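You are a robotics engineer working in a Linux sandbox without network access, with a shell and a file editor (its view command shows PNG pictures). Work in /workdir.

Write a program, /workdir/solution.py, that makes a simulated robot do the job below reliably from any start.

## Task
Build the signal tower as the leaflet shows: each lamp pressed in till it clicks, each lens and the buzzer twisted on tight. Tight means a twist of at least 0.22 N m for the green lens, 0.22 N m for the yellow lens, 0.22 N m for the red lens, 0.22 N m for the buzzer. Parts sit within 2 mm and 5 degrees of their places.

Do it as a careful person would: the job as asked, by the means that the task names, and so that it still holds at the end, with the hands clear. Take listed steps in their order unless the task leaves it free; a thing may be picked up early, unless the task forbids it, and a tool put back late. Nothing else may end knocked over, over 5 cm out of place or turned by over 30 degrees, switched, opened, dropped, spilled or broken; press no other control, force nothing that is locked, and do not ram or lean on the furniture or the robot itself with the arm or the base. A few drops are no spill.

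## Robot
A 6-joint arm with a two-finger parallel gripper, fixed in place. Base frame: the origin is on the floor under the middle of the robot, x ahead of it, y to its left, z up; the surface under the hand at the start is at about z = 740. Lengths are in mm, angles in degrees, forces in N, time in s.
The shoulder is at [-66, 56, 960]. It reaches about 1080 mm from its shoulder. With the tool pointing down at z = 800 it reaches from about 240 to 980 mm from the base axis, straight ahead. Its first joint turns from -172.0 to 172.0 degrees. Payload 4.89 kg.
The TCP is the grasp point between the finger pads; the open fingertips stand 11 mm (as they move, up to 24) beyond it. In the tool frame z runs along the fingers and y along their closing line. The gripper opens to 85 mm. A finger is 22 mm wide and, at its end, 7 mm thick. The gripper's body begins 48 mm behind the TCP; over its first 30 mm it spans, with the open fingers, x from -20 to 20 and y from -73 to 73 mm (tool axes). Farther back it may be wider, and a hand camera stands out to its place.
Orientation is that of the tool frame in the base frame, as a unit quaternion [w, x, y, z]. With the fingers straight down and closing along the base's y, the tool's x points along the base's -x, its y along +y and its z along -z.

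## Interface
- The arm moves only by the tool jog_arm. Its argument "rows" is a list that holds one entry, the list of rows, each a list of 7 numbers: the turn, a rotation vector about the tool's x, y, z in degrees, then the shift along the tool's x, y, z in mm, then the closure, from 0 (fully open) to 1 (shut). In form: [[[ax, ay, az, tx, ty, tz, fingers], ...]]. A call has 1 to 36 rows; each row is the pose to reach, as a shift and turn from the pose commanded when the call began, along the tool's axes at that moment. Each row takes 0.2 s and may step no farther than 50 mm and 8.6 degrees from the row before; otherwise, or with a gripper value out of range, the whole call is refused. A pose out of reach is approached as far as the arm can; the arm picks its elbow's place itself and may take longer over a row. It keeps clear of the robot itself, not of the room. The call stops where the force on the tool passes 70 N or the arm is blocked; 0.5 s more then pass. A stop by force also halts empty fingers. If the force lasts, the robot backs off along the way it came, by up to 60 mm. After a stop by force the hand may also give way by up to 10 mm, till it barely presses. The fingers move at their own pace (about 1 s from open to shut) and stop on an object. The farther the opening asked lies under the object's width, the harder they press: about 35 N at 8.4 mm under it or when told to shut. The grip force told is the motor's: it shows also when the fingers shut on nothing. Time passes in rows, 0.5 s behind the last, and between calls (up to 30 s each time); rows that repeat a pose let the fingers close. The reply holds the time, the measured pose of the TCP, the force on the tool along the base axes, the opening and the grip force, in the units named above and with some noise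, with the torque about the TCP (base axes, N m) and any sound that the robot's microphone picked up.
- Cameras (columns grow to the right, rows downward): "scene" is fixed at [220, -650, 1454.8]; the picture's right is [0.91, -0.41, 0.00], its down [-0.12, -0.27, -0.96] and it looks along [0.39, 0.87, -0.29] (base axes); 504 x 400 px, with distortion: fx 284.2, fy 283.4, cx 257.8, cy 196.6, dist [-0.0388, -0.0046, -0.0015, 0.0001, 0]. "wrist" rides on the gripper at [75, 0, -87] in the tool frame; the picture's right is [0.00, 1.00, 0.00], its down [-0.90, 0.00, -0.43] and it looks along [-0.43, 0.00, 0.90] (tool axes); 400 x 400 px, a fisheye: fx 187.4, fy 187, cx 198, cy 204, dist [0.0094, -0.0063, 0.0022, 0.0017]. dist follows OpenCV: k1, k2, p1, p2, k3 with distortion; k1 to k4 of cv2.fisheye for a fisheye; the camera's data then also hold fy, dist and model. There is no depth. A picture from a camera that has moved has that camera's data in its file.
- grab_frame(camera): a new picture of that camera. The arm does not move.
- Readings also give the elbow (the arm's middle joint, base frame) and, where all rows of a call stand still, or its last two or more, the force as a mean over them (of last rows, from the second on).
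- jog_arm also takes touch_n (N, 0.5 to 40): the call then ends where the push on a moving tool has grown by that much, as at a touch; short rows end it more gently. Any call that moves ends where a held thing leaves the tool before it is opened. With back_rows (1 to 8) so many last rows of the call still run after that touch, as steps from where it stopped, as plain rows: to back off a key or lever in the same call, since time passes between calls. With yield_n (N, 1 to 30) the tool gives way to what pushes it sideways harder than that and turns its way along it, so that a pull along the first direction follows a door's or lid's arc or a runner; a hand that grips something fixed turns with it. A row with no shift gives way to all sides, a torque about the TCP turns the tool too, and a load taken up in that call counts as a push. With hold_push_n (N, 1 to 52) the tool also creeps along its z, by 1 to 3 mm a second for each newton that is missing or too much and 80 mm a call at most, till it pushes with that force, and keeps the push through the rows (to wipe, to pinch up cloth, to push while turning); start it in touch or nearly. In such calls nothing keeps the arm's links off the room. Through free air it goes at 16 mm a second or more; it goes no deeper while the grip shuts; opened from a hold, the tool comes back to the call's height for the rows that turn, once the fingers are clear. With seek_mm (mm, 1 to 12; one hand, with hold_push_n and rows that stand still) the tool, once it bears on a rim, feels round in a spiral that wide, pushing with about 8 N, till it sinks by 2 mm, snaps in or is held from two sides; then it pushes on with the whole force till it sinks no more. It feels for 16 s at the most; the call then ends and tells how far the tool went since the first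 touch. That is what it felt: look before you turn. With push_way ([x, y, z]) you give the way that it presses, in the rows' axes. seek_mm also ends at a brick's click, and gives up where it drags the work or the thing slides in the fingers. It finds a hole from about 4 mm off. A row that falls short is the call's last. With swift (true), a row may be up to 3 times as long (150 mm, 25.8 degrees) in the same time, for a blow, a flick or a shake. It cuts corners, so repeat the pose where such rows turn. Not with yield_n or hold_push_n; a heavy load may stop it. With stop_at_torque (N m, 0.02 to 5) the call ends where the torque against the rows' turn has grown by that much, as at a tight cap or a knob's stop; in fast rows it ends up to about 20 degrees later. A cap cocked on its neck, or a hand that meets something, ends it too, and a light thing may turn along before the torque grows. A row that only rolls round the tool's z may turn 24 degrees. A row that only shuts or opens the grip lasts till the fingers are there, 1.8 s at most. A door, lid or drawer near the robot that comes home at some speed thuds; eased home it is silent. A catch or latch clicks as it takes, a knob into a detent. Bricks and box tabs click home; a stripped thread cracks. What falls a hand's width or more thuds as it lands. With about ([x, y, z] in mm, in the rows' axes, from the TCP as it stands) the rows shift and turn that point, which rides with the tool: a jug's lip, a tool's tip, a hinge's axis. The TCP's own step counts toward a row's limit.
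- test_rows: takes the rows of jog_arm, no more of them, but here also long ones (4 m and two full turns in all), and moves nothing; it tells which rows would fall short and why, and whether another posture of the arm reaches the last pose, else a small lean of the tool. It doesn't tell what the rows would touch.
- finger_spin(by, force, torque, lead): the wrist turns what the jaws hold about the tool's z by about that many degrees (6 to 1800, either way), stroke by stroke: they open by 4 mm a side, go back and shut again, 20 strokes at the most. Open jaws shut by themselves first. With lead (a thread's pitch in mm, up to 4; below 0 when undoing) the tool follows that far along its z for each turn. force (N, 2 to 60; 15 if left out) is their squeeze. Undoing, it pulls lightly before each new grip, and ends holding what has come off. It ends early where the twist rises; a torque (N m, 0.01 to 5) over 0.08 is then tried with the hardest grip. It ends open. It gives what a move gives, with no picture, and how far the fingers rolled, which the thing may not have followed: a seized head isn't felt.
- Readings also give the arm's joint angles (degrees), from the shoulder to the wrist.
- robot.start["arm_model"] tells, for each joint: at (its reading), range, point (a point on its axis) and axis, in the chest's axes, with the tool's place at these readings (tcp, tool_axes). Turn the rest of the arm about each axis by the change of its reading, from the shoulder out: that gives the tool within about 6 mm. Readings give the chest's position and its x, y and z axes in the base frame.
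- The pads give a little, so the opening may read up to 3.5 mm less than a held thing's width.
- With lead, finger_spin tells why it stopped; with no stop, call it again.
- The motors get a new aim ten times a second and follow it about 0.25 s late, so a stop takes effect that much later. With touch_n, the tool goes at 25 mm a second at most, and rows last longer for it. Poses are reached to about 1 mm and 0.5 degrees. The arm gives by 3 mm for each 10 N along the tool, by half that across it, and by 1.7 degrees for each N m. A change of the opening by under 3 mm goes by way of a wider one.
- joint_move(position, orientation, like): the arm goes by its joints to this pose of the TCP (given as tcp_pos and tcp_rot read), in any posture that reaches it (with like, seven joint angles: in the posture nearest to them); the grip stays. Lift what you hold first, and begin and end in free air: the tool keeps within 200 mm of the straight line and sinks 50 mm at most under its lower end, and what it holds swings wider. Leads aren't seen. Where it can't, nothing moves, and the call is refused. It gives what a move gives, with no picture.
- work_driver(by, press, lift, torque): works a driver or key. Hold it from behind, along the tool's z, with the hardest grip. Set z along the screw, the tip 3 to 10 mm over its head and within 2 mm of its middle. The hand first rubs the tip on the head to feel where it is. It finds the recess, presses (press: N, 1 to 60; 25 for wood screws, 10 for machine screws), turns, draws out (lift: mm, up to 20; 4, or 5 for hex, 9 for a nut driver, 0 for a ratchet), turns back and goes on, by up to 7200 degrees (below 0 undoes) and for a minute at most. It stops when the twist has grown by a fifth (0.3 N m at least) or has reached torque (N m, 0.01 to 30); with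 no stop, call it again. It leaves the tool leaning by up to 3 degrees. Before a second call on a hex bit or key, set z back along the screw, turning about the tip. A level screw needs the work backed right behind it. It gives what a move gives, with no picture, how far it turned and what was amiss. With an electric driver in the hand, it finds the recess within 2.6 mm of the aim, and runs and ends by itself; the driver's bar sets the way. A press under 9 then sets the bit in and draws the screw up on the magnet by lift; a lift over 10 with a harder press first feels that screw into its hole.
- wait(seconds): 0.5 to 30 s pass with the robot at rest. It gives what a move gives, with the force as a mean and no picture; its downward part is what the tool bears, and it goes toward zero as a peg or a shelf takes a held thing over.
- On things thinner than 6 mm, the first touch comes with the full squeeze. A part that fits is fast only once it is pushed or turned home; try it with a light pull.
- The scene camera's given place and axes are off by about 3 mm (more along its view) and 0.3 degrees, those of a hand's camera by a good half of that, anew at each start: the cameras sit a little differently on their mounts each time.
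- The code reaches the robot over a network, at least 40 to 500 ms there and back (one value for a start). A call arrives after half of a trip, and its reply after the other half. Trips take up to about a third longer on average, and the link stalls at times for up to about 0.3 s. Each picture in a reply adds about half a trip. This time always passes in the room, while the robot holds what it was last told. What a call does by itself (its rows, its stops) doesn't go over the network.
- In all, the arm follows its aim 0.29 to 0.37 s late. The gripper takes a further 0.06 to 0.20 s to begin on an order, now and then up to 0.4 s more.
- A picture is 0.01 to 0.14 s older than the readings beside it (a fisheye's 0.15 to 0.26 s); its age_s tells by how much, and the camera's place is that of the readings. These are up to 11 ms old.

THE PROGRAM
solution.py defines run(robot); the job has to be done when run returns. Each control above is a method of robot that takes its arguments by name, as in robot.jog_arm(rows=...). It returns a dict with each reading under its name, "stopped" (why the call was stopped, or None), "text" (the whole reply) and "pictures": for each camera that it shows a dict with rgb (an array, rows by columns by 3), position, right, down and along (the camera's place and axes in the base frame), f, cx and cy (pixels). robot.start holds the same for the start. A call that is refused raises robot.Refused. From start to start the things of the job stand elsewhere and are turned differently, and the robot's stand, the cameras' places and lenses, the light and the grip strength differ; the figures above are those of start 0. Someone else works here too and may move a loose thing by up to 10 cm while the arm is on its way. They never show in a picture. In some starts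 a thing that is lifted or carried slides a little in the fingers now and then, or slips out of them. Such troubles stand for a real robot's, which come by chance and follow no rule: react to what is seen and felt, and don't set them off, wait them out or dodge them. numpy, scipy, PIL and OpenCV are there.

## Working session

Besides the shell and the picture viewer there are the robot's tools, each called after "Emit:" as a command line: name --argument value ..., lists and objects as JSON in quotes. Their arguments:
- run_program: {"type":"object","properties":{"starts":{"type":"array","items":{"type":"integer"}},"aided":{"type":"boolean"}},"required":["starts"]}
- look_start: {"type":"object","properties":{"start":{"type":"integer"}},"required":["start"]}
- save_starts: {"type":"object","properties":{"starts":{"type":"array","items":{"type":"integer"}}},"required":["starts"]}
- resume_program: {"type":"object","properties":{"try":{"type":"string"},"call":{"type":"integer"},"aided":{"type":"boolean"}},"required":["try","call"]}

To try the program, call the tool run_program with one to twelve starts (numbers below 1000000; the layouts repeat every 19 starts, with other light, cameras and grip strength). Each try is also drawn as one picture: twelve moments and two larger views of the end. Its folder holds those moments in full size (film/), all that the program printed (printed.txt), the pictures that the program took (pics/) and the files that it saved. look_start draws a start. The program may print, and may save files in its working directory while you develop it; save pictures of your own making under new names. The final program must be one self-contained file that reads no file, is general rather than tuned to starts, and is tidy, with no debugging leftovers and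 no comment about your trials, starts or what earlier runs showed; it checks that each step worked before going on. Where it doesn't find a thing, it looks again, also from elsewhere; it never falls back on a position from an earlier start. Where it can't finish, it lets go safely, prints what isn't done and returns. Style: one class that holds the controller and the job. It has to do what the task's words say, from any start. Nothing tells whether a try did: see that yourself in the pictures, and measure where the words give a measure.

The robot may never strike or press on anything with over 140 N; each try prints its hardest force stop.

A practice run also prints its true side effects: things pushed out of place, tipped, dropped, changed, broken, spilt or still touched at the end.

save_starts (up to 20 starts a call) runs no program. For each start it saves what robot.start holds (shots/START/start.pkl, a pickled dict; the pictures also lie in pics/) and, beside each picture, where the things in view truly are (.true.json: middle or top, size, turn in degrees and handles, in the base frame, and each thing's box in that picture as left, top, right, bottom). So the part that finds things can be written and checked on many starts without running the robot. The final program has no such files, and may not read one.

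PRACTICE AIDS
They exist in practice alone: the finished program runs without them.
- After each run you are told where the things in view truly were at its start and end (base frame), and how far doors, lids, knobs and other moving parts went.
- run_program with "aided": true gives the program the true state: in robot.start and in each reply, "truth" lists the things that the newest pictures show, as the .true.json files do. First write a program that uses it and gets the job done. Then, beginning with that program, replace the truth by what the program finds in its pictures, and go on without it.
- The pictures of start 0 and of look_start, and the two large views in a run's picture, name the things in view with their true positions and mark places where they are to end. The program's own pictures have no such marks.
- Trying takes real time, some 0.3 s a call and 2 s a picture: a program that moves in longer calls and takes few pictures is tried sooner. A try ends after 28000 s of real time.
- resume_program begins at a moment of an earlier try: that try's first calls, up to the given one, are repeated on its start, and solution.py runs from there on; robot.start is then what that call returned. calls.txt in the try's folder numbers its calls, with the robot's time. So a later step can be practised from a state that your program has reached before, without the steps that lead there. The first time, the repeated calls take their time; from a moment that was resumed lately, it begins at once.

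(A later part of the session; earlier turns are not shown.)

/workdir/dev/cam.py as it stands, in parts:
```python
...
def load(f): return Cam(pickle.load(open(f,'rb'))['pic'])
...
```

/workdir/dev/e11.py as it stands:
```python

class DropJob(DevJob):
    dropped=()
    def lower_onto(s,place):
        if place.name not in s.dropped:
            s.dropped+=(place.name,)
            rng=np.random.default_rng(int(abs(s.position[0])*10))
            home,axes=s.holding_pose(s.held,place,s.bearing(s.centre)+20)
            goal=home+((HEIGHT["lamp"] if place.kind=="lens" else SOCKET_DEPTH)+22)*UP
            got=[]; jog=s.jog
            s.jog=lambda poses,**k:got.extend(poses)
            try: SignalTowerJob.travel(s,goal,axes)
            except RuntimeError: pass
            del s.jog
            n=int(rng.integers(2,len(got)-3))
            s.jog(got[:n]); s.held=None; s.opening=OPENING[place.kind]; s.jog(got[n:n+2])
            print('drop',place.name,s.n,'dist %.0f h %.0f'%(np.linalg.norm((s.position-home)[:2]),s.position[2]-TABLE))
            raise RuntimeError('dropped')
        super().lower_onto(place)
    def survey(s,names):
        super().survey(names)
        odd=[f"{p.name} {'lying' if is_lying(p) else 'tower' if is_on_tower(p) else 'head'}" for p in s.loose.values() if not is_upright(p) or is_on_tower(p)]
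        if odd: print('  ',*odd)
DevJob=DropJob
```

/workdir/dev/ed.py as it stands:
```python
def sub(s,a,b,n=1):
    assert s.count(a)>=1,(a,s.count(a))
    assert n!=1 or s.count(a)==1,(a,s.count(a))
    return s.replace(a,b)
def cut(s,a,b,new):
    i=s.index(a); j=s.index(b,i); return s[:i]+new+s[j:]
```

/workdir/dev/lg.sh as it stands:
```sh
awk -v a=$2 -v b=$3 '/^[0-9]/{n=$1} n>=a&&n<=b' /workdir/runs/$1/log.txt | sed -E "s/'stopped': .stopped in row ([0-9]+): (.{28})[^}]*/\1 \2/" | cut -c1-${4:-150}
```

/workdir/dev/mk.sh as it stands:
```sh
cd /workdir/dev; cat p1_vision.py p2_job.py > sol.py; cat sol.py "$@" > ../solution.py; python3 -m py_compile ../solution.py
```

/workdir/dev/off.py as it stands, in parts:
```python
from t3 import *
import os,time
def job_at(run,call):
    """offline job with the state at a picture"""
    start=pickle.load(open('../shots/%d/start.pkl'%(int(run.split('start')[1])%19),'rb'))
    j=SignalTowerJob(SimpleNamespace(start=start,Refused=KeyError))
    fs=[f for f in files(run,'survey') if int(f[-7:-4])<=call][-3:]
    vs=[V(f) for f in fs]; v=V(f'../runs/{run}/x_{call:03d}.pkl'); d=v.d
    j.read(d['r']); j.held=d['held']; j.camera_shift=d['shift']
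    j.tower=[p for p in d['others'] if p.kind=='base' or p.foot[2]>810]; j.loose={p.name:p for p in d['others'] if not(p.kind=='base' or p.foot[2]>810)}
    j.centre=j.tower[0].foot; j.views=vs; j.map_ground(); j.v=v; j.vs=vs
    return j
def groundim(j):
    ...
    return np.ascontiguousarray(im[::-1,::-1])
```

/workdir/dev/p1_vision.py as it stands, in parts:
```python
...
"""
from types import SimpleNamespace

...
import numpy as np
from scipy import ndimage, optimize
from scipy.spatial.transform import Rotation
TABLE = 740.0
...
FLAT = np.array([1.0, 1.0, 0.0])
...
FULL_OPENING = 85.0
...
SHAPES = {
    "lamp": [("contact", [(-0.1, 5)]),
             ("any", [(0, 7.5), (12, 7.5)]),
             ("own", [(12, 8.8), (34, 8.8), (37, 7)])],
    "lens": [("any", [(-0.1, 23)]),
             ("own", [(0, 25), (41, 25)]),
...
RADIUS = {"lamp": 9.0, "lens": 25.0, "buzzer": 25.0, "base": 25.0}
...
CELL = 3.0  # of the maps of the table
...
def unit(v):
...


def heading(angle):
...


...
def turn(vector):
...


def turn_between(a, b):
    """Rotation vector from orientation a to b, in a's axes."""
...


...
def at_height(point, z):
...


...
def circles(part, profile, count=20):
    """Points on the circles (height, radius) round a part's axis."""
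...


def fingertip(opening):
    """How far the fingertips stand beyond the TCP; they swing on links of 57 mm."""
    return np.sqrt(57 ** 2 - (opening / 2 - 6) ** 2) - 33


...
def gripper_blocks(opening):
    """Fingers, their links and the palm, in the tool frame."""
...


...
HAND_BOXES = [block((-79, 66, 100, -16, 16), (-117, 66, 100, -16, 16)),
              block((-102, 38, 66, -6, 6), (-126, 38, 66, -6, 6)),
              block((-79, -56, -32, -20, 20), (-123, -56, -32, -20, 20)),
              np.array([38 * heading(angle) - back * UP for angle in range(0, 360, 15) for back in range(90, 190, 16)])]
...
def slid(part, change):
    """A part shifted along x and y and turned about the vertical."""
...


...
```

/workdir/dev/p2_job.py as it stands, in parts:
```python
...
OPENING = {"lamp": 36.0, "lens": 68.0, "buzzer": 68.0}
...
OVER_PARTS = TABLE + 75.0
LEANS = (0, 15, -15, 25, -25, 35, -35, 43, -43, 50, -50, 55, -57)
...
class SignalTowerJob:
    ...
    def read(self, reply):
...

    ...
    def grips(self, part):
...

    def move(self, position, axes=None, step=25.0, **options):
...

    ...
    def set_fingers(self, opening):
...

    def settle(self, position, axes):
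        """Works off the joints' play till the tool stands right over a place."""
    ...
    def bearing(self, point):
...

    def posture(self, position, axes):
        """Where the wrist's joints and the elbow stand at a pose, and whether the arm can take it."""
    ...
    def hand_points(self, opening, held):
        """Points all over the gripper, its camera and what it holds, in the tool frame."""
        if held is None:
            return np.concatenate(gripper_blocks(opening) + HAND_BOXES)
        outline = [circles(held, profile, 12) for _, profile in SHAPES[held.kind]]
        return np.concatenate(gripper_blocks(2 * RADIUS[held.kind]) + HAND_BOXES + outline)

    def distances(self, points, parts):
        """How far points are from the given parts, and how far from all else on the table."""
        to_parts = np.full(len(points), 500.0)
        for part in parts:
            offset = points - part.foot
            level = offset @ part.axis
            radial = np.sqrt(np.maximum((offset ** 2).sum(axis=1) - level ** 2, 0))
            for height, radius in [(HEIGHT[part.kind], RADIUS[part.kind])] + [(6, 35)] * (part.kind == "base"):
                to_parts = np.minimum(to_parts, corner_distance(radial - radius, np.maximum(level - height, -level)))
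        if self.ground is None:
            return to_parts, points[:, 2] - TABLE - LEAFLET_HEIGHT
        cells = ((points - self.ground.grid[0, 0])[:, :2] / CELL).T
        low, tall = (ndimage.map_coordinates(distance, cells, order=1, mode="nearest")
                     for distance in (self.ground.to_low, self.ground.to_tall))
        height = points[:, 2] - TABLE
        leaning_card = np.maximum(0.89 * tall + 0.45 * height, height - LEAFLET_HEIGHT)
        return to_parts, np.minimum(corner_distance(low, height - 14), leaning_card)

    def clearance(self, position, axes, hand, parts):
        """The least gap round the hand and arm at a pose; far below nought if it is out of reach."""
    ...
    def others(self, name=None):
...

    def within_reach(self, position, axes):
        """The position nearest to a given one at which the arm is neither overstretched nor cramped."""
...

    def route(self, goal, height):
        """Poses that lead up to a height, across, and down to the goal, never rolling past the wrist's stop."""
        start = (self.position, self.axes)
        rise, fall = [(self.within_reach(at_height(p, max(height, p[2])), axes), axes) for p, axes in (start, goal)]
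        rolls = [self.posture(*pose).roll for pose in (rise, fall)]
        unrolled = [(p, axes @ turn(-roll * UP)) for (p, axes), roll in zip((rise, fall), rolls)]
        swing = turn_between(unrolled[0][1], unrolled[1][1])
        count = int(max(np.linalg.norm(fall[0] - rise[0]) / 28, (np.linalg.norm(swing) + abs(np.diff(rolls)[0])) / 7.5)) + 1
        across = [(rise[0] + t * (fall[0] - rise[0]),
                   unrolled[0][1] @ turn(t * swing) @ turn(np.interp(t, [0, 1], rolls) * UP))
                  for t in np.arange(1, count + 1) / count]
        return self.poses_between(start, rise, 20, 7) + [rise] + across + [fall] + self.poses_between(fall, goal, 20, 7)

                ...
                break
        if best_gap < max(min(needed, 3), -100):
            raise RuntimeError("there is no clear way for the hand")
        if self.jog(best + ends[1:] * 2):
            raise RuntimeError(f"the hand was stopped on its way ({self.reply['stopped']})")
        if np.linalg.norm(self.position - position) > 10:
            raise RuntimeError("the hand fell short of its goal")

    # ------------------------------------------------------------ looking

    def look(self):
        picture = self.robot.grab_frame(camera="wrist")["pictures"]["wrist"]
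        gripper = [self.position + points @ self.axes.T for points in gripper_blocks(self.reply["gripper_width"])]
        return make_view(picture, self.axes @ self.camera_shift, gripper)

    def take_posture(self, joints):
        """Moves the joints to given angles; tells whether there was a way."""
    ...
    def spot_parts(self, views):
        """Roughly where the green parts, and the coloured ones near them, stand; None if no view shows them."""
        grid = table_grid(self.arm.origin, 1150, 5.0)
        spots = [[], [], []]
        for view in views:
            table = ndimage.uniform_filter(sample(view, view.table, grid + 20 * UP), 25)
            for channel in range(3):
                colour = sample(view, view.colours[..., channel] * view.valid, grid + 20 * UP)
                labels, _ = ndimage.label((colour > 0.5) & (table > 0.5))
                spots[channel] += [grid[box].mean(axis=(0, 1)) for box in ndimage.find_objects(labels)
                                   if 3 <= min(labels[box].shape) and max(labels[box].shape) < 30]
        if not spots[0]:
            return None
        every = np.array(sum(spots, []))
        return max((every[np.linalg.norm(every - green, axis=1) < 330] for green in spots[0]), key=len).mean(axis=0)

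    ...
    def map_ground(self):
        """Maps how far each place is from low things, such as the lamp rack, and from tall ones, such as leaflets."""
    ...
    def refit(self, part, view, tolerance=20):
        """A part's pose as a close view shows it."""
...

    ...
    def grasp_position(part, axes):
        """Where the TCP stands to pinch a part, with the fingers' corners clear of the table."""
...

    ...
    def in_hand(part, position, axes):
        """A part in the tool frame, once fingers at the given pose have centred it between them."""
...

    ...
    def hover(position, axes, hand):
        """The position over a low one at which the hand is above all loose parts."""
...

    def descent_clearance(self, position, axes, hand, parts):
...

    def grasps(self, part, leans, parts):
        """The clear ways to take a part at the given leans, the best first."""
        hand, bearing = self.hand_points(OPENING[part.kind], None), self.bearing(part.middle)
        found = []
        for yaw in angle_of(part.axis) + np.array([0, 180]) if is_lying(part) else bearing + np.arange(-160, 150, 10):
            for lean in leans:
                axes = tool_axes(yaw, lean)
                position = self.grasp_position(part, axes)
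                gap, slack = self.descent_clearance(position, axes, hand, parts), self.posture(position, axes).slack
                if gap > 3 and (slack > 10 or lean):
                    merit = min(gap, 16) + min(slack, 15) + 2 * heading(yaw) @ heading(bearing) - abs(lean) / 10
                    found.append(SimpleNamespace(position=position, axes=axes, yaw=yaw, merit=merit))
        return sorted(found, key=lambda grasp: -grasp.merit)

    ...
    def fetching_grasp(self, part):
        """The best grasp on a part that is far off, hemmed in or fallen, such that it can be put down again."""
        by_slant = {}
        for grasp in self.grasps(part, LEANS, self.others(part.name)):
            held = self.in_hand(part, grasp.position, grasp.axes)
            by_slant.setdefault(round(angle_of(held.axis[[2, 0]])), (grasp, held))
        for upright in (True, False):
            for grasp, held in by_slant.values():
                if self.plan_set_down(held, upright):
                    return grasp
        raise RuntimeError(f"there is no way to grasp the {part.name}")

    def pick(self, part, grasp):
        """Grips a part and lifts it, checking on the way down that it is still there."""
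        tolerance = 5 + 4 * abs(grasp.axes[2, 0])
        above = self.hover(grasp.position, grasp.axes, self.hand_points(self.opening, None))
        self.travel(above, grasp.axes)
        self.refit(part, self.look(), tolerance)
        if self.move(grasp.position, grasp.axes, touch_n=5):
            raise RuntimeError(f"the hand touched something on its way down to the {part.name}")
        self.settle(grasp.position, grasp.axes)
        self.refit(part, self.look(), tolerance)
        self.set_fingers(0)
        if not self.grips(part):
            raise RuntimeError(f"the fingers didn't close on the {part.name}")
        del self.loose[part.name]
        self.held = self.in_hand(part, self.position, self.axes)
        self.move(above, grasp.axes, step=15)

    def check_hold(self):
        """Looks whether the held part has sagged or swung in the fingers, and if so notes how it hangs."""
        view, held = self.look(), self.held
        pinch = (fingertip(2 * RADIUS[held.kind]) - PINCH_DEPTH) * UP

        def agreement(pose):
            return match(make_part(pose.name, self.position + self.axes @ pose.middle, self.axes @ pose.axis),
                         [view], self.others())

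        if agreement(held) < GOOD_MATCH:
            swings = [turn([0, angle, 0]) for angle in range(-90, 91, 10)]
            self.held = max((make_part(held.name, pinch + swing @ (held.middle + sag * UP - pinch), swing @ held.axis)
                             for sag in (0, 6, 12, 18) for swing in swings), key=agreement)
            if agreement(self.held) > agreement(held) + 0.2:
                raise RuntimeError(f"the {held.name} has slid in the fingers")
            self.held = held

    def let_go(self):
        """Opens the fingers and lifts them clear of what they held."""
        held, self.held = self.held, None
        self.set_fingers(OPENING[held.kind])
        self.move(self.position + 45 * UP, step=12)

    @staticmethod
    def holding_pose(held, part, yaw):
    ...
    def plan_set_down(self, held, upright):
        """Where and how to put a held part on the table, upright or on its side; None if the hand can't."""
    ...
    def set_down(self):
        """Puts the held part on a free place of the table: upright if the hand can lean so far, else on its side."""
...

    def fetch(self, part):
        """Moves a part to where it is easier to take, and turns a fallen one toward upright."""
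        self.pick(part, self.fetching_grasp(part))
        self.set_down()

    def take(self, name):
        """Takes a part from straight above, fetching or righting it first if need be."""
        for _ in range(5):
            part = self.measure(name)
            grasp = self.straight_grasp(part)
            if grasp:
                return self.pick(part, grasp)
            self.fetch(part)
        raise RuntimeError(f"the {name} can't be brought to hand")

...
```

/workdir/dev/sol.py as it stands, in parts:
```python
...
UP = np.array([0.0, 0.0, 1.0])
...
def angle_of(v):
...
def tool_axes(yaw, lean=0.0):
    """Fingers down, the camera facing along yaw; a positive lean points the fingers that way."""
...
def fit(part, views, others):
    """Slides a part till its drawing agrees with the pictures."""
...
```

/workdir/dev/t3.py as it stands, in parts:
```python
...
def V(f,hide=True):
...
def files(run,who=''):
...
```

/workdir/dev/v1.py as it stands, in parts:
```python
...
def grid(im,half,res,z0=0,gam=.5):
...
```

View /workdir/view/a.png

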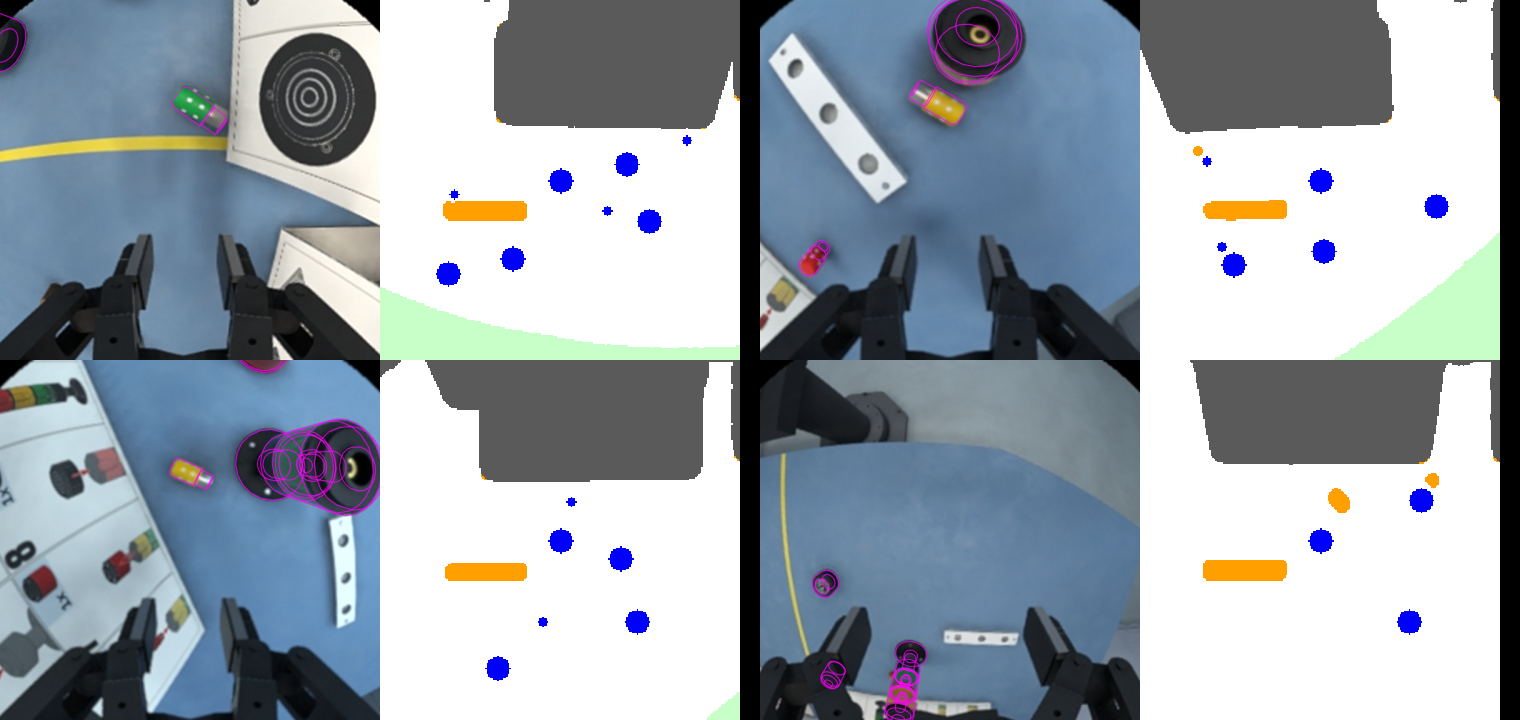

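```bash
cd /workdir/dev && cat > /tmp/a.py <<'E'
import sys; sys.path.insert(0,'/workdir/dev')
from off import *
for run,c,name in (('021_start17',44,'green lamp'),('021_start18',193,'yellow lamp'),('021_start4',203,'yellow lamp')):
    j=job_at(run,c); j.views.append(j.v); part=j.loose[name]=fit(j.loose[name],[j.v],j.others(name)); j.map_ground()
    print(run,part.middle.round(),angle_of(part.axis),j.bearing(part.middle),j.arm.origin)
    hand=j.hand_points(36,None)
    for yaw in angle_of(part.axis)+np.array([0,180]):
        print([(l,int(j.descent_clearance(j.grasp_position(part,tool_axes(yaw,l)),tool_axes(yaw,l),hand,j.others(name)))) for l in LEANS])
j=job_at('021_start10',367)
part=j.loose.pop('red lamp'); j.opening=0; j.reply['gripper_width']=17.7
j.held=j.in_hand(part,j.position,j.axes); j.position=j.position+72*UP
plan=j.plan_set_down(j.held,True); print(plan.position,angle_of(-plan.axes[:,0]),j.bearing(plan.position))
hand=j.hand_points(0,j.held); goal=(j.hover(plan.position,plan.axes,hand),plan.axes)
print(j.clearance(j.position,j.axes,hand,j.others()),j.clearance(*goal,hand,j.others()))
for h in (850,900,960,1000,1060):
    print([int(j.clearance(*p,hand,j.others())) for p in j.route(goal,h)])
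for p in j.route(goal,1000): q=j.posture(*p); print(int(q.roll),int(q.slack),int(q.possible),end=' | ')
E
python3 /tmp/a.py
```

```text
021_start17 [ 710. -366.  749.] 151.28522257723628 -29.367874779688353 [ 60.    0.  960.1]
[(0, -500), (15, -500), (-15, -500), (25, -500), (-25, -500), (35, -500), (-35, -500), (43, -500), (-43, -500), (50, -500), (-50, -500), (55, -500), (-57, -500)]
[(0, -3), (15, -4), (-15, -8), (25, -1), (-25, -14), (35, 0), (-35, -30), (43, 0), (-43, -500), (50, -3), (-50, -500), (55, -8), (-57, -500)]
021_start18 [500. 636. 749.] 114.1538197227937 55.280905829886706 [ 60.    0.  960.1]
[(0, -14), (15, -14), (-15, -12), (25, -13), (-25, -11), (35, -14), (-35, -11), (43, -12), (-43, -10), (50, -13), (-50, -10), (55, -25), (-57, -500)]
[(0, -14), (15, -12), (-15, -14), (25, -11), (-25, -13), (35, -11), (-35, -14), (43, -10), (-43, -12), (50, -10), (-50, -13), (55, -10), (-57, -33)]
021_start4 [707. 515. 749.] -45.94775455798668 38.542320218433204 [ 60.    0.  959.9]
[(0, 2), (15, -4), (-15, 1), (25, -17), (-25, -2), (35, -23), (-35, -15), (43, -19), (-43, -41), (50, -22), (-50, -65), (55, -23), (-57, -87)]
[(0, 2), (15, -13), (-15, -4), (25, -28), (-25, -17), (35, -41), (-35, -23), (43, -54), (-43, -19), (50, -65), (-50, -22), (55, -81), (-57, -22)]Traceback (most recent call last):
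  File "/tmp/a.py", line 12, in <module>
    plan=j.plan_set_down(j.held,True); print(plan.position,angle_of(-plan.axes[:,0]),j.bearing(plan.position))
                                             ^^^^^^^^^^^^^
AttributeError: 'NoneType' object has no attribute 'position'
```

```bash
cd /workdir/dev && python3 - <<'E'
from ed import *
s=open('off.py').read()
s=sub(s,"<=call][-3:]\n","<=call]\n    k=len(fs)-1\n    while k and int(fs[k][-7:-4])-int(fs[k-1][-7:-4])<=3: k-=1\n    fs=fs[k:]\n")
open('off.py','w').write(s)
E
cat > /tmp/a.py <<'E'
import sys; sys.path.insert(0,'/workdir/dev')
from off import *
j=job_at('021_start10',367); j.views.append(V('../runs/021_start10/x_363.pkl')); j.map_ground()
part=j.loose.pop('red lamp'); j.opening=0; j.reply['gripper_width']=17.7
j.held=j.in_hand(part,j.position,j.axes); j.position=j.position+72*UP
plan=j.plan_set_down(j.held,True) or j.plan_set_down(j.held,False); print(plan.position,angle_of(-plan.axes[:,0]),j.bearing(plan.position),plan.part.axis,plan.axes[2])
hand=j.hand_points(0,j.held); goal=(j.hover(plan.position,plan.axes,hand),plan.axes)
print(j.clearance(j.position,j.axes,hand,j.others()),j.clearance(*goal,hand,j.others()))
for h in (850,900,960,1000,1060):
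    print([int(j.clearance(*p,hand,j.others())) for p in j.route(goal,h)])
for p in j.route(goal,960): q=j.posture(*p); print(int(q.roll),int(q.slack),int(q.possible),end=' | ')
E
python3 /tmp/a.py
```

```text
[497.49803517 379.71777717 767.90054216] 70.58708659956383 40.949219134493305 [-0.33237371 -0.94314777 -0.        ] [ 0.57249178  0.         -0.81991046]
20.207005501373686 30.216215946637043
[20, 20, -7, -22, -22, -22, -22, -18, 4, 30, 30, 30]
[20, 20, 20, 20, 20, -2, -11, -20, -18, -9, -1, 16, 43, 43, 37, 33, 30]
[19, 17, 16, 19, 30, -500, -500, -500, 16, 13, 11, 12, 22, 42, 51, 69, 69, 59, 50, 43, 37, 33, 30]
[18, 16, 15, 19, 28, -500, -500, -500, -500, -500, -500, 51, 51, 54, 66, 82, 98, 98, 83, 69, 59, 51, 43, 37, 33, 30]
[16, 13, 10, 16, 26, 26, 32, -500, -500, -500, -500, -500, -500, -500, -500, 113, 115, 122, 131, 143, 143, 127, 114, 99, 83, 70, 60, 51, 43, 37, 33, 30]
-16 28 1 | -16 26 1 | -16 23 1 | -16 20 1 | -16 17 1 | -16 14 0 | -16 10 0 | -16 10 0 | -18 31 1 | -20 52 1 | -22 72 1 | -23 92 1 | -25 111 1 | -27 129 1 | -28 147 1 | -29 164 1 | -29 164 1 | -29 171 1 | -29 178 1 | -29 184 1 | -29 189 1 | -29 194 1 | -29 199 1 | 
```

```bash
cd /workdir/dev && python3 - <<'E'
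from ed import *
s=open('p2_job.py').read()
s=cut(s,'    def route(self','    # ------------------------------------------------------------ looking','''    def leg(self, start, end):
        """Poses along a straight line that never roll past the wrist's stop, with a pause at the end."""
        rolls = [self.posture(*pose).roll for pose in (start, end)]
        first, last = (axes @ turn(-roll * UP) for (_, axes), roll in zip((start, end), rolls))
        shift, swing = end[0] - start[0], turn_between(first, last)
        count = int(max(np.linalg.norm(shift) / 25, (np.linalg.norm(swing) + abs(rolls[1] - rolls[0])) / 7.5)) + 1
        return [(start[0] + t * shift, first @ turn(t * swing) @ turn(np.interp(t, [0, 1], rolls) * UP))
                for t in np.arange(1, count + 1) / count] + [end]

    def routes(self, start, goal, lowest):
        """Yields ways that lead up, across and down: straight ones from the lowest on, then roundabout ones."""
        aside = unit(np.cross(goal[0] - start[0], UP))
        for detour in (None, 0, 140, -140, 260, -260):
            for height in np.arange(lowest, max(lowest, TABLE + 370) + 1, 20):
                rise, fall = [(self.within_reach(at_height(p, max(height, p[2])), axes), axes) for p, axes in (start, goal)]
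                stops = [start, rise, fall, goal]
                if detour is not None:
                    across = self.leg(rise, fall)
                    position, axes = across[len(across) // 2]
                    stops.insert(2, (position + detour * aside, tool_axes(angle_of(axes[:, 1]) - 90)))
                yield [pose for a, b in zip(stops, stops[1:]) for pose in self.leg(a, b)]

    def travel(self, position, axes):
        """Goes to a pose by the first way that is clear of everything, however the fingers stand meanwhile."""
        parts, ends = self.others(), [(self.position, self.axes), (position, axes)]
        hand = np.unique(np.concatenate([self.hand_points(opening, self.held)
                                         for opening in (self.opening, self.reply["gripper_width"])]), axis=0)
        needed = min(16, min(self.clearance(*pose, hand, parts) for pose in ends) - 1.5)
        lowest = max(OVER_PARTS - min((hand @ a[2]).min() for _, a in ends), min(self.position[2], position[2]))
        best_gap, best = -np.inf, None
        for poses in self.routes(*ends, lowest):
            gap = min(self.clearance(*pose, hand, parts) for pose in poses)
            if gap > best_gap:
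                best_gap, best = gap, poses
            if gap >= max(needed, -20):
                break
        if best_gap < max(min(needed, 3), -100):
            raise RuntimeError("there is no clear way for the hand")
        if self.jog(best + ends[1:]):
            raise RuntimeError(f"the hand was stopped on its way ({self.reply['stopped']})")
        if np.linalg.norm(self.position - position) > 10:
            raise RuntimeError("the hand fell short of its goal")

''')
s=sub(s,"        self.move(self.position + 45 * UP, step=12)\n\n    @staticmethod","        self.move(self.position + 58 * UP, step=12)\n\n    @staticmethod")
s=sub(s,'''        outline = [circles(held, profile, 12) for _, profile in SHAPES[held.kind]]
        return np.concatenate(gripper_blocks(2 * RADIUS[held.kind]) + HAND_BOXES + outline)
''','''        return np.concatenate(gripper_blocks(2 * RADIUS[held.kind]) + HAND_BOXES + [surface(held)])
''')
s=sub(s,'''        """The best grasp on a part that is far off, hemmed in or fallen, such that it can be put down again."""''','''        """The best grasp on a far, hemmed-in or fallen part that lets the hand put it down again, or None."""''')
s=sub(s,'''        raise RuntimeError(f"there is no way to grasp the {part.name}")
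''','''        return None
''')
s=cut(s,'    def fetch(self','    def take(self','''    def pinches(self, part):
        """The clear ways to get the fingers round a part, be it askew or off its middle, the best first."""
        parts, points, found = self.others(part.name), surface(part), []
        for yaw, shift in product(angle_of(part.axis) + np.arange(0, 360, 15), (0, 8, -8)):
            offsets = points - part.middle - shift * heading(yaw)
            between = offsets[np.abs(offsets @ heading(yaw)) < 16] @ heading(yaw + 90)
            opening = np.ptp(between) + 9
            if opening <= FULL_OPENING:
                hand = self.hand_points(opening, None)
                aim = shift * heading(yaw) + (between.min() + between.max()) / 2 * heading(yaw + 90)
                for lean in (0, 20, -20, 40):
                    axes = tool_axes(yaw, lean)
                    position = self.grasp_position(part, axes) + aim
                    gap = self.descent_clearance(position, axes, hand, parts)
                    askew = abs(np.sin(np.radians(2 * (yaw - angle_of(part.axis)))))
                    merit = min(gap, 8) - 2 * askew - abs(shift) / 8 - abs(lean) / 40
                    found.append(SimpleNamespace(position=position, axes=axes, opening=opening, gap=gap, merit=merit))
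        return sorted((pinch for pinch in found if pinch.gap > 1), key=lambda pinch: -pinch.merit)

    def plan_drag(self, part, pinch):
        """The shift over the table that gains a pinched part the most room; None if there is none."""
        parts, points, hand = self.others(part.name), surface(part), self.hand_points(pinch.opening, None)

        def room(shift):
            return np.min(self.distances(points + shift, parts))

        shifts, at_first = [], room(0)
        for angle in range(0, 360, 20):
            for shift in np.arange(10, 101, 10)[:, None] * heading(angle):
                if (room(shift) < min(at_first, 5) or self.ground_at(self.ground.to_edge, part.middle + shift) < 50
                        or self.descent_clearance(pinch.position + shift, pinch.axes, hand, parts) < min(pinch.gap, 5)):
                    break
                if room(shift) > min(at_first + 15, 40):
                    shifts.append(shift)
        inward = unit(self.centre - part.middle)
        return max(shifts, key=lambda shift: min(room(shift), 60) + shift @ inward / 10, default=None)

    def drag_clear(self, part):
        """Draws a part that lies against something over the table to where there is room round it."""
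        for pinch in self.pinches(part)[:8]:
            shift = self.plan_drag(part, pinch)
            if shift is not None:
                self.reach_for(part, pinch)
                self.set_fingers(0)
                self.move(self.position + shift + UP, step=6, touch_n=8)
                self.loose[part.name] = slid(part, (self.position - pinch.position) * FLAT)
                return self.let_go(pinch.opening)
        raise RuntimeError(f"there is no way to grasp the {part.name}")

    def fetch(self, part):
        """Moves a part to where it is easier to take, and turns a fallen one toward upright."""
        grasp = self.fetching_grasp(part)
        if grasp is None:
            return self.drag_clear(part)
        self.pick(part, grasp)
        self.set_down()

''')
s=cut(s,'    def pick(self','    def check_hold','''    def reach_for(self, part, grasp):
        """Brings the open fingers down round a part, checking on the way that it is still there."""
        tolerance, self.opening = 5 + 4 * abs(grasp.axes[2, 0]), grasp.opening
        self.travel(self.hover(grasp.position, grasp.axes, self.hand_points(self.opening, None)), grasp.axes)
        self.refit(part, self.look(), tolerance)
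        if self.move(grasp.position, grasp.axes, touch_n=5):
            raise RuntimeError(f"the hand touched something on its way down to the {part.name}")
        self.settle(grasp.position, grasp.axes)
        self.refit(part, self.look(), tolerance)

    def pick(self, part, grasp):
        """Grips a part and lifts it over the others."""
        self.reach_for(part, grasp)
        self.set_fingers(0)
        if not self.grips(part):
            raise RuntimeError(f"the fingers didn't close on the {part.name}")
        del self.loose[part.name]
        self.held = self.in_hand(part, self.position, self.axes)
        self.move(self.hover(grasp.position, grasp.axes, self.hand_points(grasp.opening, None)), grasp.axes, step=15)

''')
s=cut(s,'    def let_go(self','        self.move(self.position + 58','''    def let_go(self, opening=None):
        """Opens the fingers and lifts them clear of what they held."""
        held, self.held = self.held, None
        self.set_fingers(opening or OPENING[held.kind])
''')
s=sub(s,"found.append(SimpleNamespace(position=position, axes=axes, yaw=yaw, merit=merit))","found.append(SimpleNamespace(position=position, axes=axes, yaw=yaw, opening=opening, merit=merit))")
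s=sub(s,'''        hand, bearing = self.hand_points(OPENING[part.kind], None), self.bearing(part.middle)
        found = []
''','''        opening, bearing = OPENING[part.kind], self.bearing(part.middle)
        hand, found = self.hand_points(opening, None), []
''')
s=sub(s,'''        cells = ((points - self.ground.grid[0, 0])[:, :2] / CELL).T
        low, tall = (ndimage.map_coordinates(distance, cells, order=1, mode="nearest")
                     for distance in (self.ground.to_low, self.ground.to_tall))
''','''        low, tall = self.ground_at(self.ground.to_low, points), self.ground_at(self.ground.to_tall, points)
''')
s=sub(s,'''    def distances(self''','''    def ground_at(self, values, points):
        """What one of the table's maps tells at given points."""
        cells = np.atleast_2d(points - self.ground.grid[0, 0])[:, :2].T / CELL
        return ndimage.map_coordinates(values, cells, order=1, mode="nearest")

    def distances(self''')
open('p2_job.py','w').write(s)
s=open('p1_vision.py').read()
s=sub(s,"from types import","from itertools import product\nfrom types import")
s=sub(s,"from scipy import ndimage, optimize","from scipy import ndimage")
s=sub(s,'''def fingertip(''','''def surface(part):
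    """Points all over a part."""
    rings = [ring for _, profile in SHAPES[part.kind] for a, b in zip(profile, profile[1:])
             for ring in np.linspace(a, b, int((b[0] - a[0]) / 8) + 2)]
    return circles(part, rings, 16)


def fingertip(''')
open('p1_vision.py','w').write(s)
E
grep -n optimize *.py | head -3; sh mk.sh p3_dev.py e11.py
cat > /tmp/a.py <<'E'
import sys; sys.path.insert(0,'/workdir/dev')
from off import *
for run,c,name in (('021_start17',44,'green lamp'),('021_start18',193,'yellow lamp'),('021_start4',203,'yellow lamp')):
    j=job_at(run,c); j.views.append(j.v); part=j.loose[name]=fit(j.loose[name],[j.v],j.others(name)); j.map_ground()
    t=time.time(); ps=j.pinches(part); print(run,len(ps),time.time()-t, np.min(j.distances(surface(part),j.others(name))))
    for p in ps[:4]:
        t=time.time(); print('  skew',round(angle_of(p.axes[:,1])-90-angle_of(part.axis))%180,'lean',round(np.degrees(np.arcsin(-p.axes[2,0]))),round(p.opening),round(p.gap,1),j.plan_drag(part,p),round(time.time()-t,1))
j=job_at('021_start10',367); j.views.append(V('../runs/021_start10/x_363.pkl')); j.map_ground()
part=j.loose.pop('red lamp'); j.opening=0; j.reply['gripper_width']=17.7
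j.held=j.in_hand(part,j.position,j.axes); j.position=j.position+72*UP
plan=j.plan_set_down(j.held,True) or j.plan_set_down(j.held,False)
def jog(poses): print(np.array([p for p,_ in poses]).round()[::3].tolist()); j.position=poses[-1][0]
j.jog=jog; t=time.time(); j.travel(j.hover(plan.position,plan.axes,j.hand_points(0,j.held)),plan.axes); print(time.time()-t)
E
python3 /tmp/a.py
```

```text
p1_old.py:9:from scipy import ndimage, optimize
sol.py:9:from scipy import ndimage, optimize
021_start17 28 0.3116307258605957 -3.39997671401013
  skew 30 lean 0 37 8.5 [-75.17540966  27.36161147   0.        ] 0.2
  skew 15 lean 0 30 12.0 [-75.17540966  27.36161147   0.        ] 0.2
  skew 0 lean 0 27 6.8 [-75.17540966  27.36161147   0.        ] 0.2
  skew 15 lean 20 30 12.1 [-75.17540966  27.36161147   0.        ] 0.2
021_start18 31 0.32931017875671387 11.623932084888253
  skew 90 lean -20 46 13.4 [-13.89185421  78.78462024   0.        ] 0.1
  skew 90 lean 0 46 13.5 [-15.62833599  88.63269777   0.        ] 0.1
  skew 90 lean 0 46 13.5 [-15.62833599  88.63269777   0.        ] 0.1
  skew 90 lean 0 46 6.6 [17.36481777 98.4807753   0.        ] 0.1
021_start4 27 0.31375646591186523 22.796426159032976
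  skew 75 lean 0 48 9.6 None 0.1
  skew 75 lean 0 48 9.2 None 0.1
  skew 75 lean 0 48 7.3 None 0.1
  skew 165 lean 0 32 6.1 None 0.1
[[705.0, 351.0, 861.0], [705.0, 351.0, 903.0], [665.0, 296.0, 903.0], [625.0, 241.0, 903.0], [584.0, 186.0, 903.0], [544.0, 131.0, 903.0], [528.0, 135.0, 903.0], [520.0, 202.0, 903.0], [511.0, 268.0, 903.0], [503.0, 335.0, 903.0], [497.0, 380.0, 903.0], [497.0, 380.0, 843.0]]
1.5747311115264893
```

```bash
cd /workdir/dev && python3 - <<'E'
from ed import *
s=open('p2_job.py').read()
s=cut(s,'    def plan_drag','    def drag_clear','''    def plan_drag(self, part, pinch):
        """The shift over the table that leaves a pinched part easiest to take; None if it can't be moved."""
        parts, points, hand = self.others(part.name), surface(part), self.hand_points(pinch.opening, None)

        def room(shift):
            return np.min(self.distances(points + shift, parts))

        def is_free(shift):
            return (room(shift) >= min(room(0), 5) and
                    self.descent_clearance(pinch.position + shift, pinch.axes, hand, parts) >= min(pinch.gap, 5))

        def merit(shift):
            to_edge = self.ground_at(self.ground.to_edge, part.middle + shift)[0]
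            return min(room(shift), 60) + min(to_edge, 120) + 8 * len(self.grasps(slid(part, shift), [0, 35, -35], parts))

        rays = [takewhile(is_free, np.arange(10, 101, 10)[:, None] * heading(angle)) for angle in range(0, 360, 20)]
        return max((shift for ray in rays for shift in list(ray)[3::2]), key=merit, default=None)

''')
open('p2_job.py','w').write(s)
s=open('p1_vision.py').read()
s=sub(s,"import product","import product, takewhile")
open('p1_vision.py','w').write(s)
E
sh mk.sh p3_dev.py e11.py; python3 /tmp/a.py | head -15
```

```text
021_start17 28 0.3533031940460205 -3.39997671401013
  skew 30 lean 0 37 8.5 [-8.00000000e+01  9.79717439e-15  0.00000000e+00] 0.5
  skew 15 lean 0 30 12.0 [-8.00000000e+01  9.79717439e-15  0.00000000e+00] 0.4
  skew 0 lean 0 27 6.8 [-8.00000000e+01  9.79717439e-15  0.00000000e+00] 0.5
  skew 15 lean 20 30 12.1 [-8.00000000e+01  9.79717439e-15  0.00000000e+00] 0.4
021_start18 31 0.32681727409362793 11.623932084888253
  skew 90 lean -20 46 13.4 [-13.89185421  78.78462024   0.        ] 0.2
  skew 90 lean 0 46 13.5 [-17.36481777  98.4807753    0.        ] 0.2
  skew 90 lean 0 46 13.5 [-17.36481777  98.4807753    0.        ] 0.2
  skew 90 lean 0 46 6.6 [17.36481777 98.4807753   0.        ] 0.1
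021_start4 27 0.31411004066467285 22.796426159032976
  skew 75 lean 0 48 9.6 [  6.94592711 -39.39231012   0.        ] 0.1
  skew 75 lean 0 48 9.2 [  6.94592711 -39.39231012   0.        ] 0.1
  skew 75 lean 0 48 7.3 [ 20.         -34.64101615   0.        ] 0.1
  skew 165 lean 0 32 6.1 None 0.1
```

Emit:
run_program --starts '[17,18,10,11]' --aided true

```text
start 17: the program ran to its end; ended at 476 s after 170 calls; force stops 0; side effects: none; picture: runs/022_start17/film.png
truly, at the start (base frame, mm): green lamp middle [631.0, -319.0, 758.0], turned 148.0 degrees; green lens middle [663.0, -246.0, 769.0], turned -171.0 degrees; yellow lamp middle [569.0, -206.0, 758.0], turned -139.0 degrees; yellow lens middle [474.0, -17.0, 769.0], turned -37.0 degrees; red lamp middle [602.0, 100.0, 758.0], turned 49.0 degrees; red lens middle [445.0, 111.0, 769.0], turned -33.0 degrees; buzzer middle [548.0, -291.0, 754.0], turned 177.0 degrees; signal tower leaflet middle [838.0, -199.0, 873.0], turned -91.0 degrees
truly, at the end (base frame, mm): green lamp middle [626.0, -125.0, 843.0], turned -131.0 degrees; green lens middle [663.0, -246.0, 769.0], turned -171.0 degrees; yellow lamp middle [569.0, -206.0, 758.0], turned -139.0 degrees; yellow lens middle [474.0, -17.0, 769.0], turned -37.0 degrees; red lamp middle [602.0, 100.0, 758.0], turned 49.0 degrees; red lens middle [445.0, 111.0, 769.0], turned -33.0 degrees; buzzer middle [548.0, -291.0, 754.0], turned 177.0 degrees; signal tower leaflet middle [838.0, -199.0, 873.0], turned -91.0 degrees
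   red lens head
Setback: the hand touched something on its way down to the red lens.
  @ 23
drop green lamp 43 dist 1 h 150
Setback: dropped.
  @ 43
   green lamp tower
Setback: the green lamp isn't where it should be.
  @ 61
   green lamp tower
Setback: the green lamp isn't where it should be.
  @ 79
   green lamp tower
Setback: the green lamp isn't where it should be.
  @ 103
   green lamp tower
Setback: the green lamp isn't where it should be.
  @ 127
   green lamp tower
Setback: the green lamp isn't where it should be.
  @ 151
   green lamp tower
Setback: the green lamp isn't where it should be.
Not done: green lamp, green lens, yellow lamp, yellow lens, red lamp, red lens, buzzer
cpu 66

start 18: the program ran to its end; ended at 1528 s after 686 calls; force stops 0; side effects: none; picture: runs/022_start18/film.png
truly, at the start (base frame, mm): green lamp middle [635.0, 331.0, 758.0], turned 115.0 degrees; green lens middle [523.0, 315.0, 769.0], turned -172.0 degrees; yellow lamp middle [511.0, 534.0, 758.0], turned -7.0 degrees; yellow lens middle [461.0, 612.0, 769.0], turned 63.0 degrees; red lens middle [580.0, 206.0, 769.0], turned -12.0 degrees; buzzer middle [665.0, 548.0, 754.0], turned 143.0 degrees
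truly, at the end (base frame, mm): green lens middle [628.0, 435.0, 844.0], turned 129.0 degrees; yellow lens middle [628.0, 435.0, 892.0], turned -10.0 degrees; red lens middle [628.0, 435.0, 941.0], turned -10.0 degrees; buzzer middle [628.0, 435.0, 974.0], turned -91.0 degrees; signal tower leaflet middle [856.0, 516.0, 873.0], turned -86.0 degrees
drop green lamp 44 dist 20 h 147
Setback: dropped.
  @ 44
   green lamp lying
drop green lens 103 dist 68 h 169
Setback: dropped.
  @ 103
Setback: the green lens isn't where it should be.
  @ 119
drop yellow lamp 164 dist 0 h 198
Setback: dropped.
  @ 164
   yellow lamp lying
drop yellow lens 225 dist 0 h 225
Setback: dropped.
  @ 225
   yellow lens tower
Setback: the yellow lens doesn't come tight.
  @ 321
drop red lamp 373 dist 136 h 216
Setback: dropped.
  @ 373
   red lamp lying
drop red lens 441 dist 211 h 225
Setback: dropped.
  @ 441
   red lens head
Setback: the red lens left the fingers.
  @ 472
   red lens head
drop buzzer 560 dist 155 h 263
Setback: dropped.
  @ 560
   buzzer head
Setback: the buzzer isn't where it should be.
  @ 590
   buzzer lying
Setback: the buzzer isn't where it should be.
  @ 634
   buzzer lying
Setback: the buzzer left the fingers.
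  @ 652
The signal tower is built.
cpu 100

start 10: the program ran to its end; ended at 493 s after 231 calls; force stops 0; side effects: none; picture: runs/022_start10/film.png
truly, at the start (base frame, mm): green lamp middle [687.0, 325.0, 758.0], turned 69.0 degrees; green lens middle [535.0, 341.0, 769.0], turned -100.0 degrees; yellow lamp middle [634.0, 543.0, 758.0], turned 59.0 degrees; yellow lens middle [518.0, 452.0, 769.0], turned -110.0 degrees; red lamp middle [735.0, 337.0, 758.0], turned -165.0 degrees; red lens middle [710.0, 187.0, 769.0], turned 26.0 degrees; buzzer middle [467.0, 208.0, 754.0], turned 44.0 degrees
truly, at the end (base frame, mm): green lens middle [628.0, 385.0, 844.0], turned -94.0 degrees; yellow lamp middle [557.0, 391.0, 749.0], turned 151.0 degrees; yellow lens middle [511.0, 457.0, 769.0], turned -111.0 degrees; red lamp middle [735.0, 337.0, 758.0], turned -165.0 degrees; red lens middle [710.0, 187.0, 769.0], turned 26.0 degrees; buzzer middle [467.0, 208.0, 754.0], turned 44.0 degrees; signal tower leaflet middle [887.0, 385.0, 873.0], turned -90.0 degrees
drop green lamp 29 dist 32 h 146
Setback: dropped.
  @ 29
   green lamp lying
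drop green lens 98 dist 1 h 178
Setback: dropped.
  @ 98
   green lens tower
drop yellow lamp 146 dist 1 h 197
Setback: dropped.
  @ 146
   yellow lamp lying
Setback: the yellow lamp isn't where it should be.
  @ 158
   yellow lamp lying
Setback: the yellow lamp isn't where it should be.
  @ 170
   yellow lamp lying
Setback: the yellow lamp isn't where it should be.
  @ 182
   yellow lamp lying
Setback: the yellow lamp isn't where it should be.
  @ 194
   yellow lamp lying
Setback: the yellow lamp isn't where it should be.
  @ 206
   yellow lamp lying
Setback: the yellow lamp isn't where it should be.
  @ 218
   yellow lamp lying
Setback: the yellow lamp isn't where it should be.
Not done: yellow lamp, yellow lens, red lamp, red lens, buzzer
cpu 53

start 11: the program ran to its end; ended at 434 s after 180 calls; force stops 0; side effects: none; picture: runs/022_start11/film.png
truly, at the start (base frame, mm): green lamp middle [712.0, 313.0, 758.0], turned 179.0 degrees; green lens middle [524.0, 564.0, 769.0], turned 80.0 degrees; yellow lamp middle [702.0, 609.0, 758.0], turned -82.0 degrees; yellow lens middle [709.0, 530.0, 769.0], turned 106.0 degrees; red lamp middle [534.0, 395.0, 758.0], turned -105.0 degrees; red lens middle [590.0, 280.0, 769.0], turned 94.0 degrees; buzzer middle [598.0, 430.0, 754.0], turned -4.0 degrees
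truly, at the end (base frame, mm): green lamp middle [678.0, 435.0, 834.0], turned -146.0 degrees; green lens middle [458.0, 504.0, 769.0], turned 52.0 degrees; yellow lamp middle [702.0, 609.0, 758.0], turned -82.0 degrees; yellow lens middle [709.0, 530.0, 769.0], turned 106.0 degrees; red lamp middle [534.0, 395.0, 758.0], turned -105.0 degrees; red lens middle [590.0, 280.0, 769.0], turned 94.0 degrees; buzzer middle [443.0, 431.0, 754.0], turned 5.0 degrees
drop green lamp 42 dist 63 h 143
Setback: dropped.
  @ 42
Setback: the green lens isn't where it should be.
  @ 69
drop green lens 87 dist 97 h 153
Setback: dropped.
  @ 87
   green lens head
Setback: the green lens left the fingers.
  @ 104
   green lens lying
Setback: the green lens isn't where it should be.
  @ 118
   green lens lying
Setback: the green lens isn't where it should be.
  @ 133
   green lens lying
Setback: the green lens isn't where it should be.
  @ 148
   green lens lying
Setback: the green lens isn't where it should be.
  @ 162
   green lens lying
Setback: the green lens left the fingers.
Not done: green lens, yellow lamp, yellow lens, red lamp, red lens, buzzer
cpu 66
```

```bash
cd /workdir/dev && sh lg.sh 022_start17 9 32 140 | grep -E "red lens|pick|reach|look_down"; echo; sh lg.sh 022_start10 153 158 140; echo; sh lg.sh 022_start11 94 133 140 | grep -E "green lens|reach|set_fingers"; echo; python3 - <<'E'
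from t3 import *
last=None
for f in files('022_start18'):
    d=pickle.load(open(f,'rb'))
    for t in d['truth']:
        if t['name']=='signal tower leaflet' and t['centre']!=last: last=t['centre']; print(f[-7:-4],last,d['who'])
E
```

```text
  SURVEY red lens [ 624. -697.  772.] [ 0.  0. -1.] m 0.72 [ 178.5 -807.8    0. ] 0
18 t54 travel<look_down_on [683.4, -650.0, 851.2] y39.2 l0.3 F [-0.1, -0.2, 0.3] M 0.0 w 68.2 0.1 
19 PIC look_down_on<measure 
  FIT red lens [ 625.4 -687.5  772. ] [ 0.  0. -1.] d 3.4 m 0.87 [ 180.4 -798.5    0. ] 0
20 t62 travel<reach_for [623.4, -681.2, 833.2] y-60.7 l35.2 F [0.1, 0.0, 0.3] M -0.02 w 68.2 0.1 
21 PIC reach_for<pick 
  FIT red lens [ 629.3 -687.8  772. ] [ 0.  0. -1.] d 3.9 m 0.77 [ 184.3 -798.8    0. ] 0
22 t65 reach_for<pick [622.6, -681.9, 813.9] y-60.6 l34.9 F [0.1, 0.4, 1.6] M 0.0 w 68.2 0.0 {2 the force on the tool change}
  SURVEY red lens [444. 110. 766.] [0. 0. 1.] m 0.90 [-1.2 -0.9  0. ] 0
31 t98 travel<look_down_on [642.1, -395.9, 840.7] y-79.8 l0.0 F [0.0, -0.1, -0.2] M 0.01 w 35.9 0.1 
32 PIC look_down_on<measure 

153 PIC view_rounds<survey 
  SURVEY yellow lens [510. 457. 766.] [0. 0. 1.] m 0.91 [-1.4 -0.5  0. ] 0
  SURVEY red lamp [734. 336. 764.] [0. 0. 1.] m 0.94 [-1.5 -0.9  0.5] 0
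  SURVEY red lens [709. 187. 766.] [0. 0. 1.] m 0.92 [-0.6 -0.5  0. ] 0
  SURVEY buzzer [466. 208. 754.] [0. 0. 1.] m 0.95 [-1.  -0.3  0. ] 0
  SURVEY yellow lamp [559. 396. 749.] [0.46 0.89 0.  ] m 0.89 [-0.8 -0.3  0. ] 90
154 t314 travel<look_down_on [587.4, 466.5, 828.3] y68.2 l0.4 F [-0.0, -0.1, -0.6] M -0.01 w 36.5 0.0 
155 PIC look_down_on<measure 
  FIT yellow lamp [559.1 395.9 749. ] [0.47 0.89 0.  ] d 0.0 m 0.92 [-0.7 -0.4  0. ] 90
156 t319 travel<reach_for [555.4, 389.5, 838.1] y62.1 l43.2 F [0.2, 0.1, -0.4] M -0.04 w 36.5 0.0 
157 PIC reach_for<pick 
  NOFIT yellow lamp [563.4 403.6 749. ] [0.47 0.88 0.  ] d 8.8 m 0.80 [3.6 7.3 0. ] 90
158 t320 set_fingers<back_off [555.4, 389.4, 838.1] y62.1 l43.2 F [0.1, 0.1, 0.1] M -0.01 w 36.5 0.1 

  SURVEY green lens [494. 546. 772.] [ 0.  0. -1.] m 0.95 [ 0.4 -1.2  0. ] 180
  FIT green lens [494.1 545.8 772. ] [ 0.  0. -1.] d 0.0 m 1.00 [ 0.1 -1.2  0. ] 180
97 t223 travel<reach_for [490.2, 541.9, 834.8] y51.3 l35.0 F [-0.4, -0.0, 0.4] M 0.0 w 67.9 0.1 
98 PIC reach_for<pick 
  FIT green lens [492.9 543.8 772. ] [ 0.  0. -1.] d 2.3 m 0.98 [-1.1 -3.2  0. ] 180
99 t226 reach_for<pick [490.7, 540.9, 784.3] y51.3 l35.0 F [-0.0, -0.1, 0.0] M -0.01 w 67.9 0.1 
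100 PIC reach_for<pick 
  FIT green lens [491.6 542.8 772. ] [ 0.  0. -1.] d 3.9 m 0.97 [-2.4 -4.2  0. ] 180
101 t229 set_fingers<pick [490.7, 540.9, 784.5] y51.3 l35.0 F [-0.1, -0.1, 0.1] M 0.01 w 50.2 40.7 
  SETDOWN green lens
104 t235 set_fingers<back_off [541.6, 482.3, 879.4] y12.3 l36.5 F [0.0, -0.0, -0.1] M -0.04 w 14.6 0.0 
  SURVEY green lens [418. 601. 765.] [-0.79  0.62  0.  ] m 0.73 [-11.3   8.1   0. ] 90
  FIT green lens [425.3 596.9 772. ] [ 0.  0. -1.] d 4.0 m 0.80 [-1.7  1.9  4. ] 90
114 t266 travel<reach_for [422.5, 591.1, 834.5] y58.6 l34.9 F [-0.3, -0.2, 0.6] M 0.02 w 68.1 0.0 
115 PIC reach_for<pick 
  FIT green lens [419.9 595.1 772. ] [ 0.  0. -1.] d 5.8 m 0.60 [-7.1  0.1  4. ] 90
116 t270 reach_for<pick [422.3, 592.7, 784.6] y58.6 l34.9 F [0.0, 0.0, -0.3] M 0.0 w 68.1 0.1 
117 PIC reach_for<pick 
  NOFIT green lens [416.9 595.5 772. ] [ 0.  0. -1.] d 8.6 m 0.67 [-10.1   0.5   4. ] 90
118 t271 set_fingers<back_off [422.4, 592.7, 784.6] y58.6 l34.9 F [-0.3, 0.0, -0.1] M 0.0 w 68.1 0.1 
  SURVEY green lens [418. 601. 765.] [-0.79  0.62  0.  ] m 0.72 [-11.5   8.2   0. ] 90
  FIT green lens [425.2 597.  772. ] [ 0.  0. -1.] d 4.0 m 0.79 [-1.8  2.   4. ] 90
128 t303 travel<reach_for [420.9, 592.7, 834.8] y58.6 l35.1 F [-0.2, -0.2, 0.5] M 0.0 w 68.1 0.1 
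129 PIC reach_for<pick 
  FIT green lens [420.1 595.3 772. ] [ 0.  0. -1.] d 5.5 m 0.61 [-6.9  0.3  4. ] 90
130 t307 reach_for<pick [423.4, 592.9, 783.9] y58.3 l34.8 F [0.0, 0.0, -0.3] M 0.02 w 68.1 0.2 
131 t308 settle<reach_for [422.5, 592.3, 783.8] y58.3 l34.8 F [-0.3, 0.0, 0.3] M -0.02 w 68.1 0.1 
132 PIC reach_for<pick 
  NOFIT green lens [416.7 595.5 772. ] [ 0.  0. -1.] d 8.7 m 0.68 [-10.3   0.5   4. ] 90
133 t310 set_fingers<back_off [422.5, 592.3, 783.8] y58.3 l34.8 F [0.2, 0.1, 0.0] M -0.02 w 68.1 0.0 

005 [837.0, 514.0, 873.0] view_rounds<survey
184 [846.0, 516.0, 873.0] look_down_on<measure
481 [856.0, 516.0, 873.0] look_down_on<measure
```

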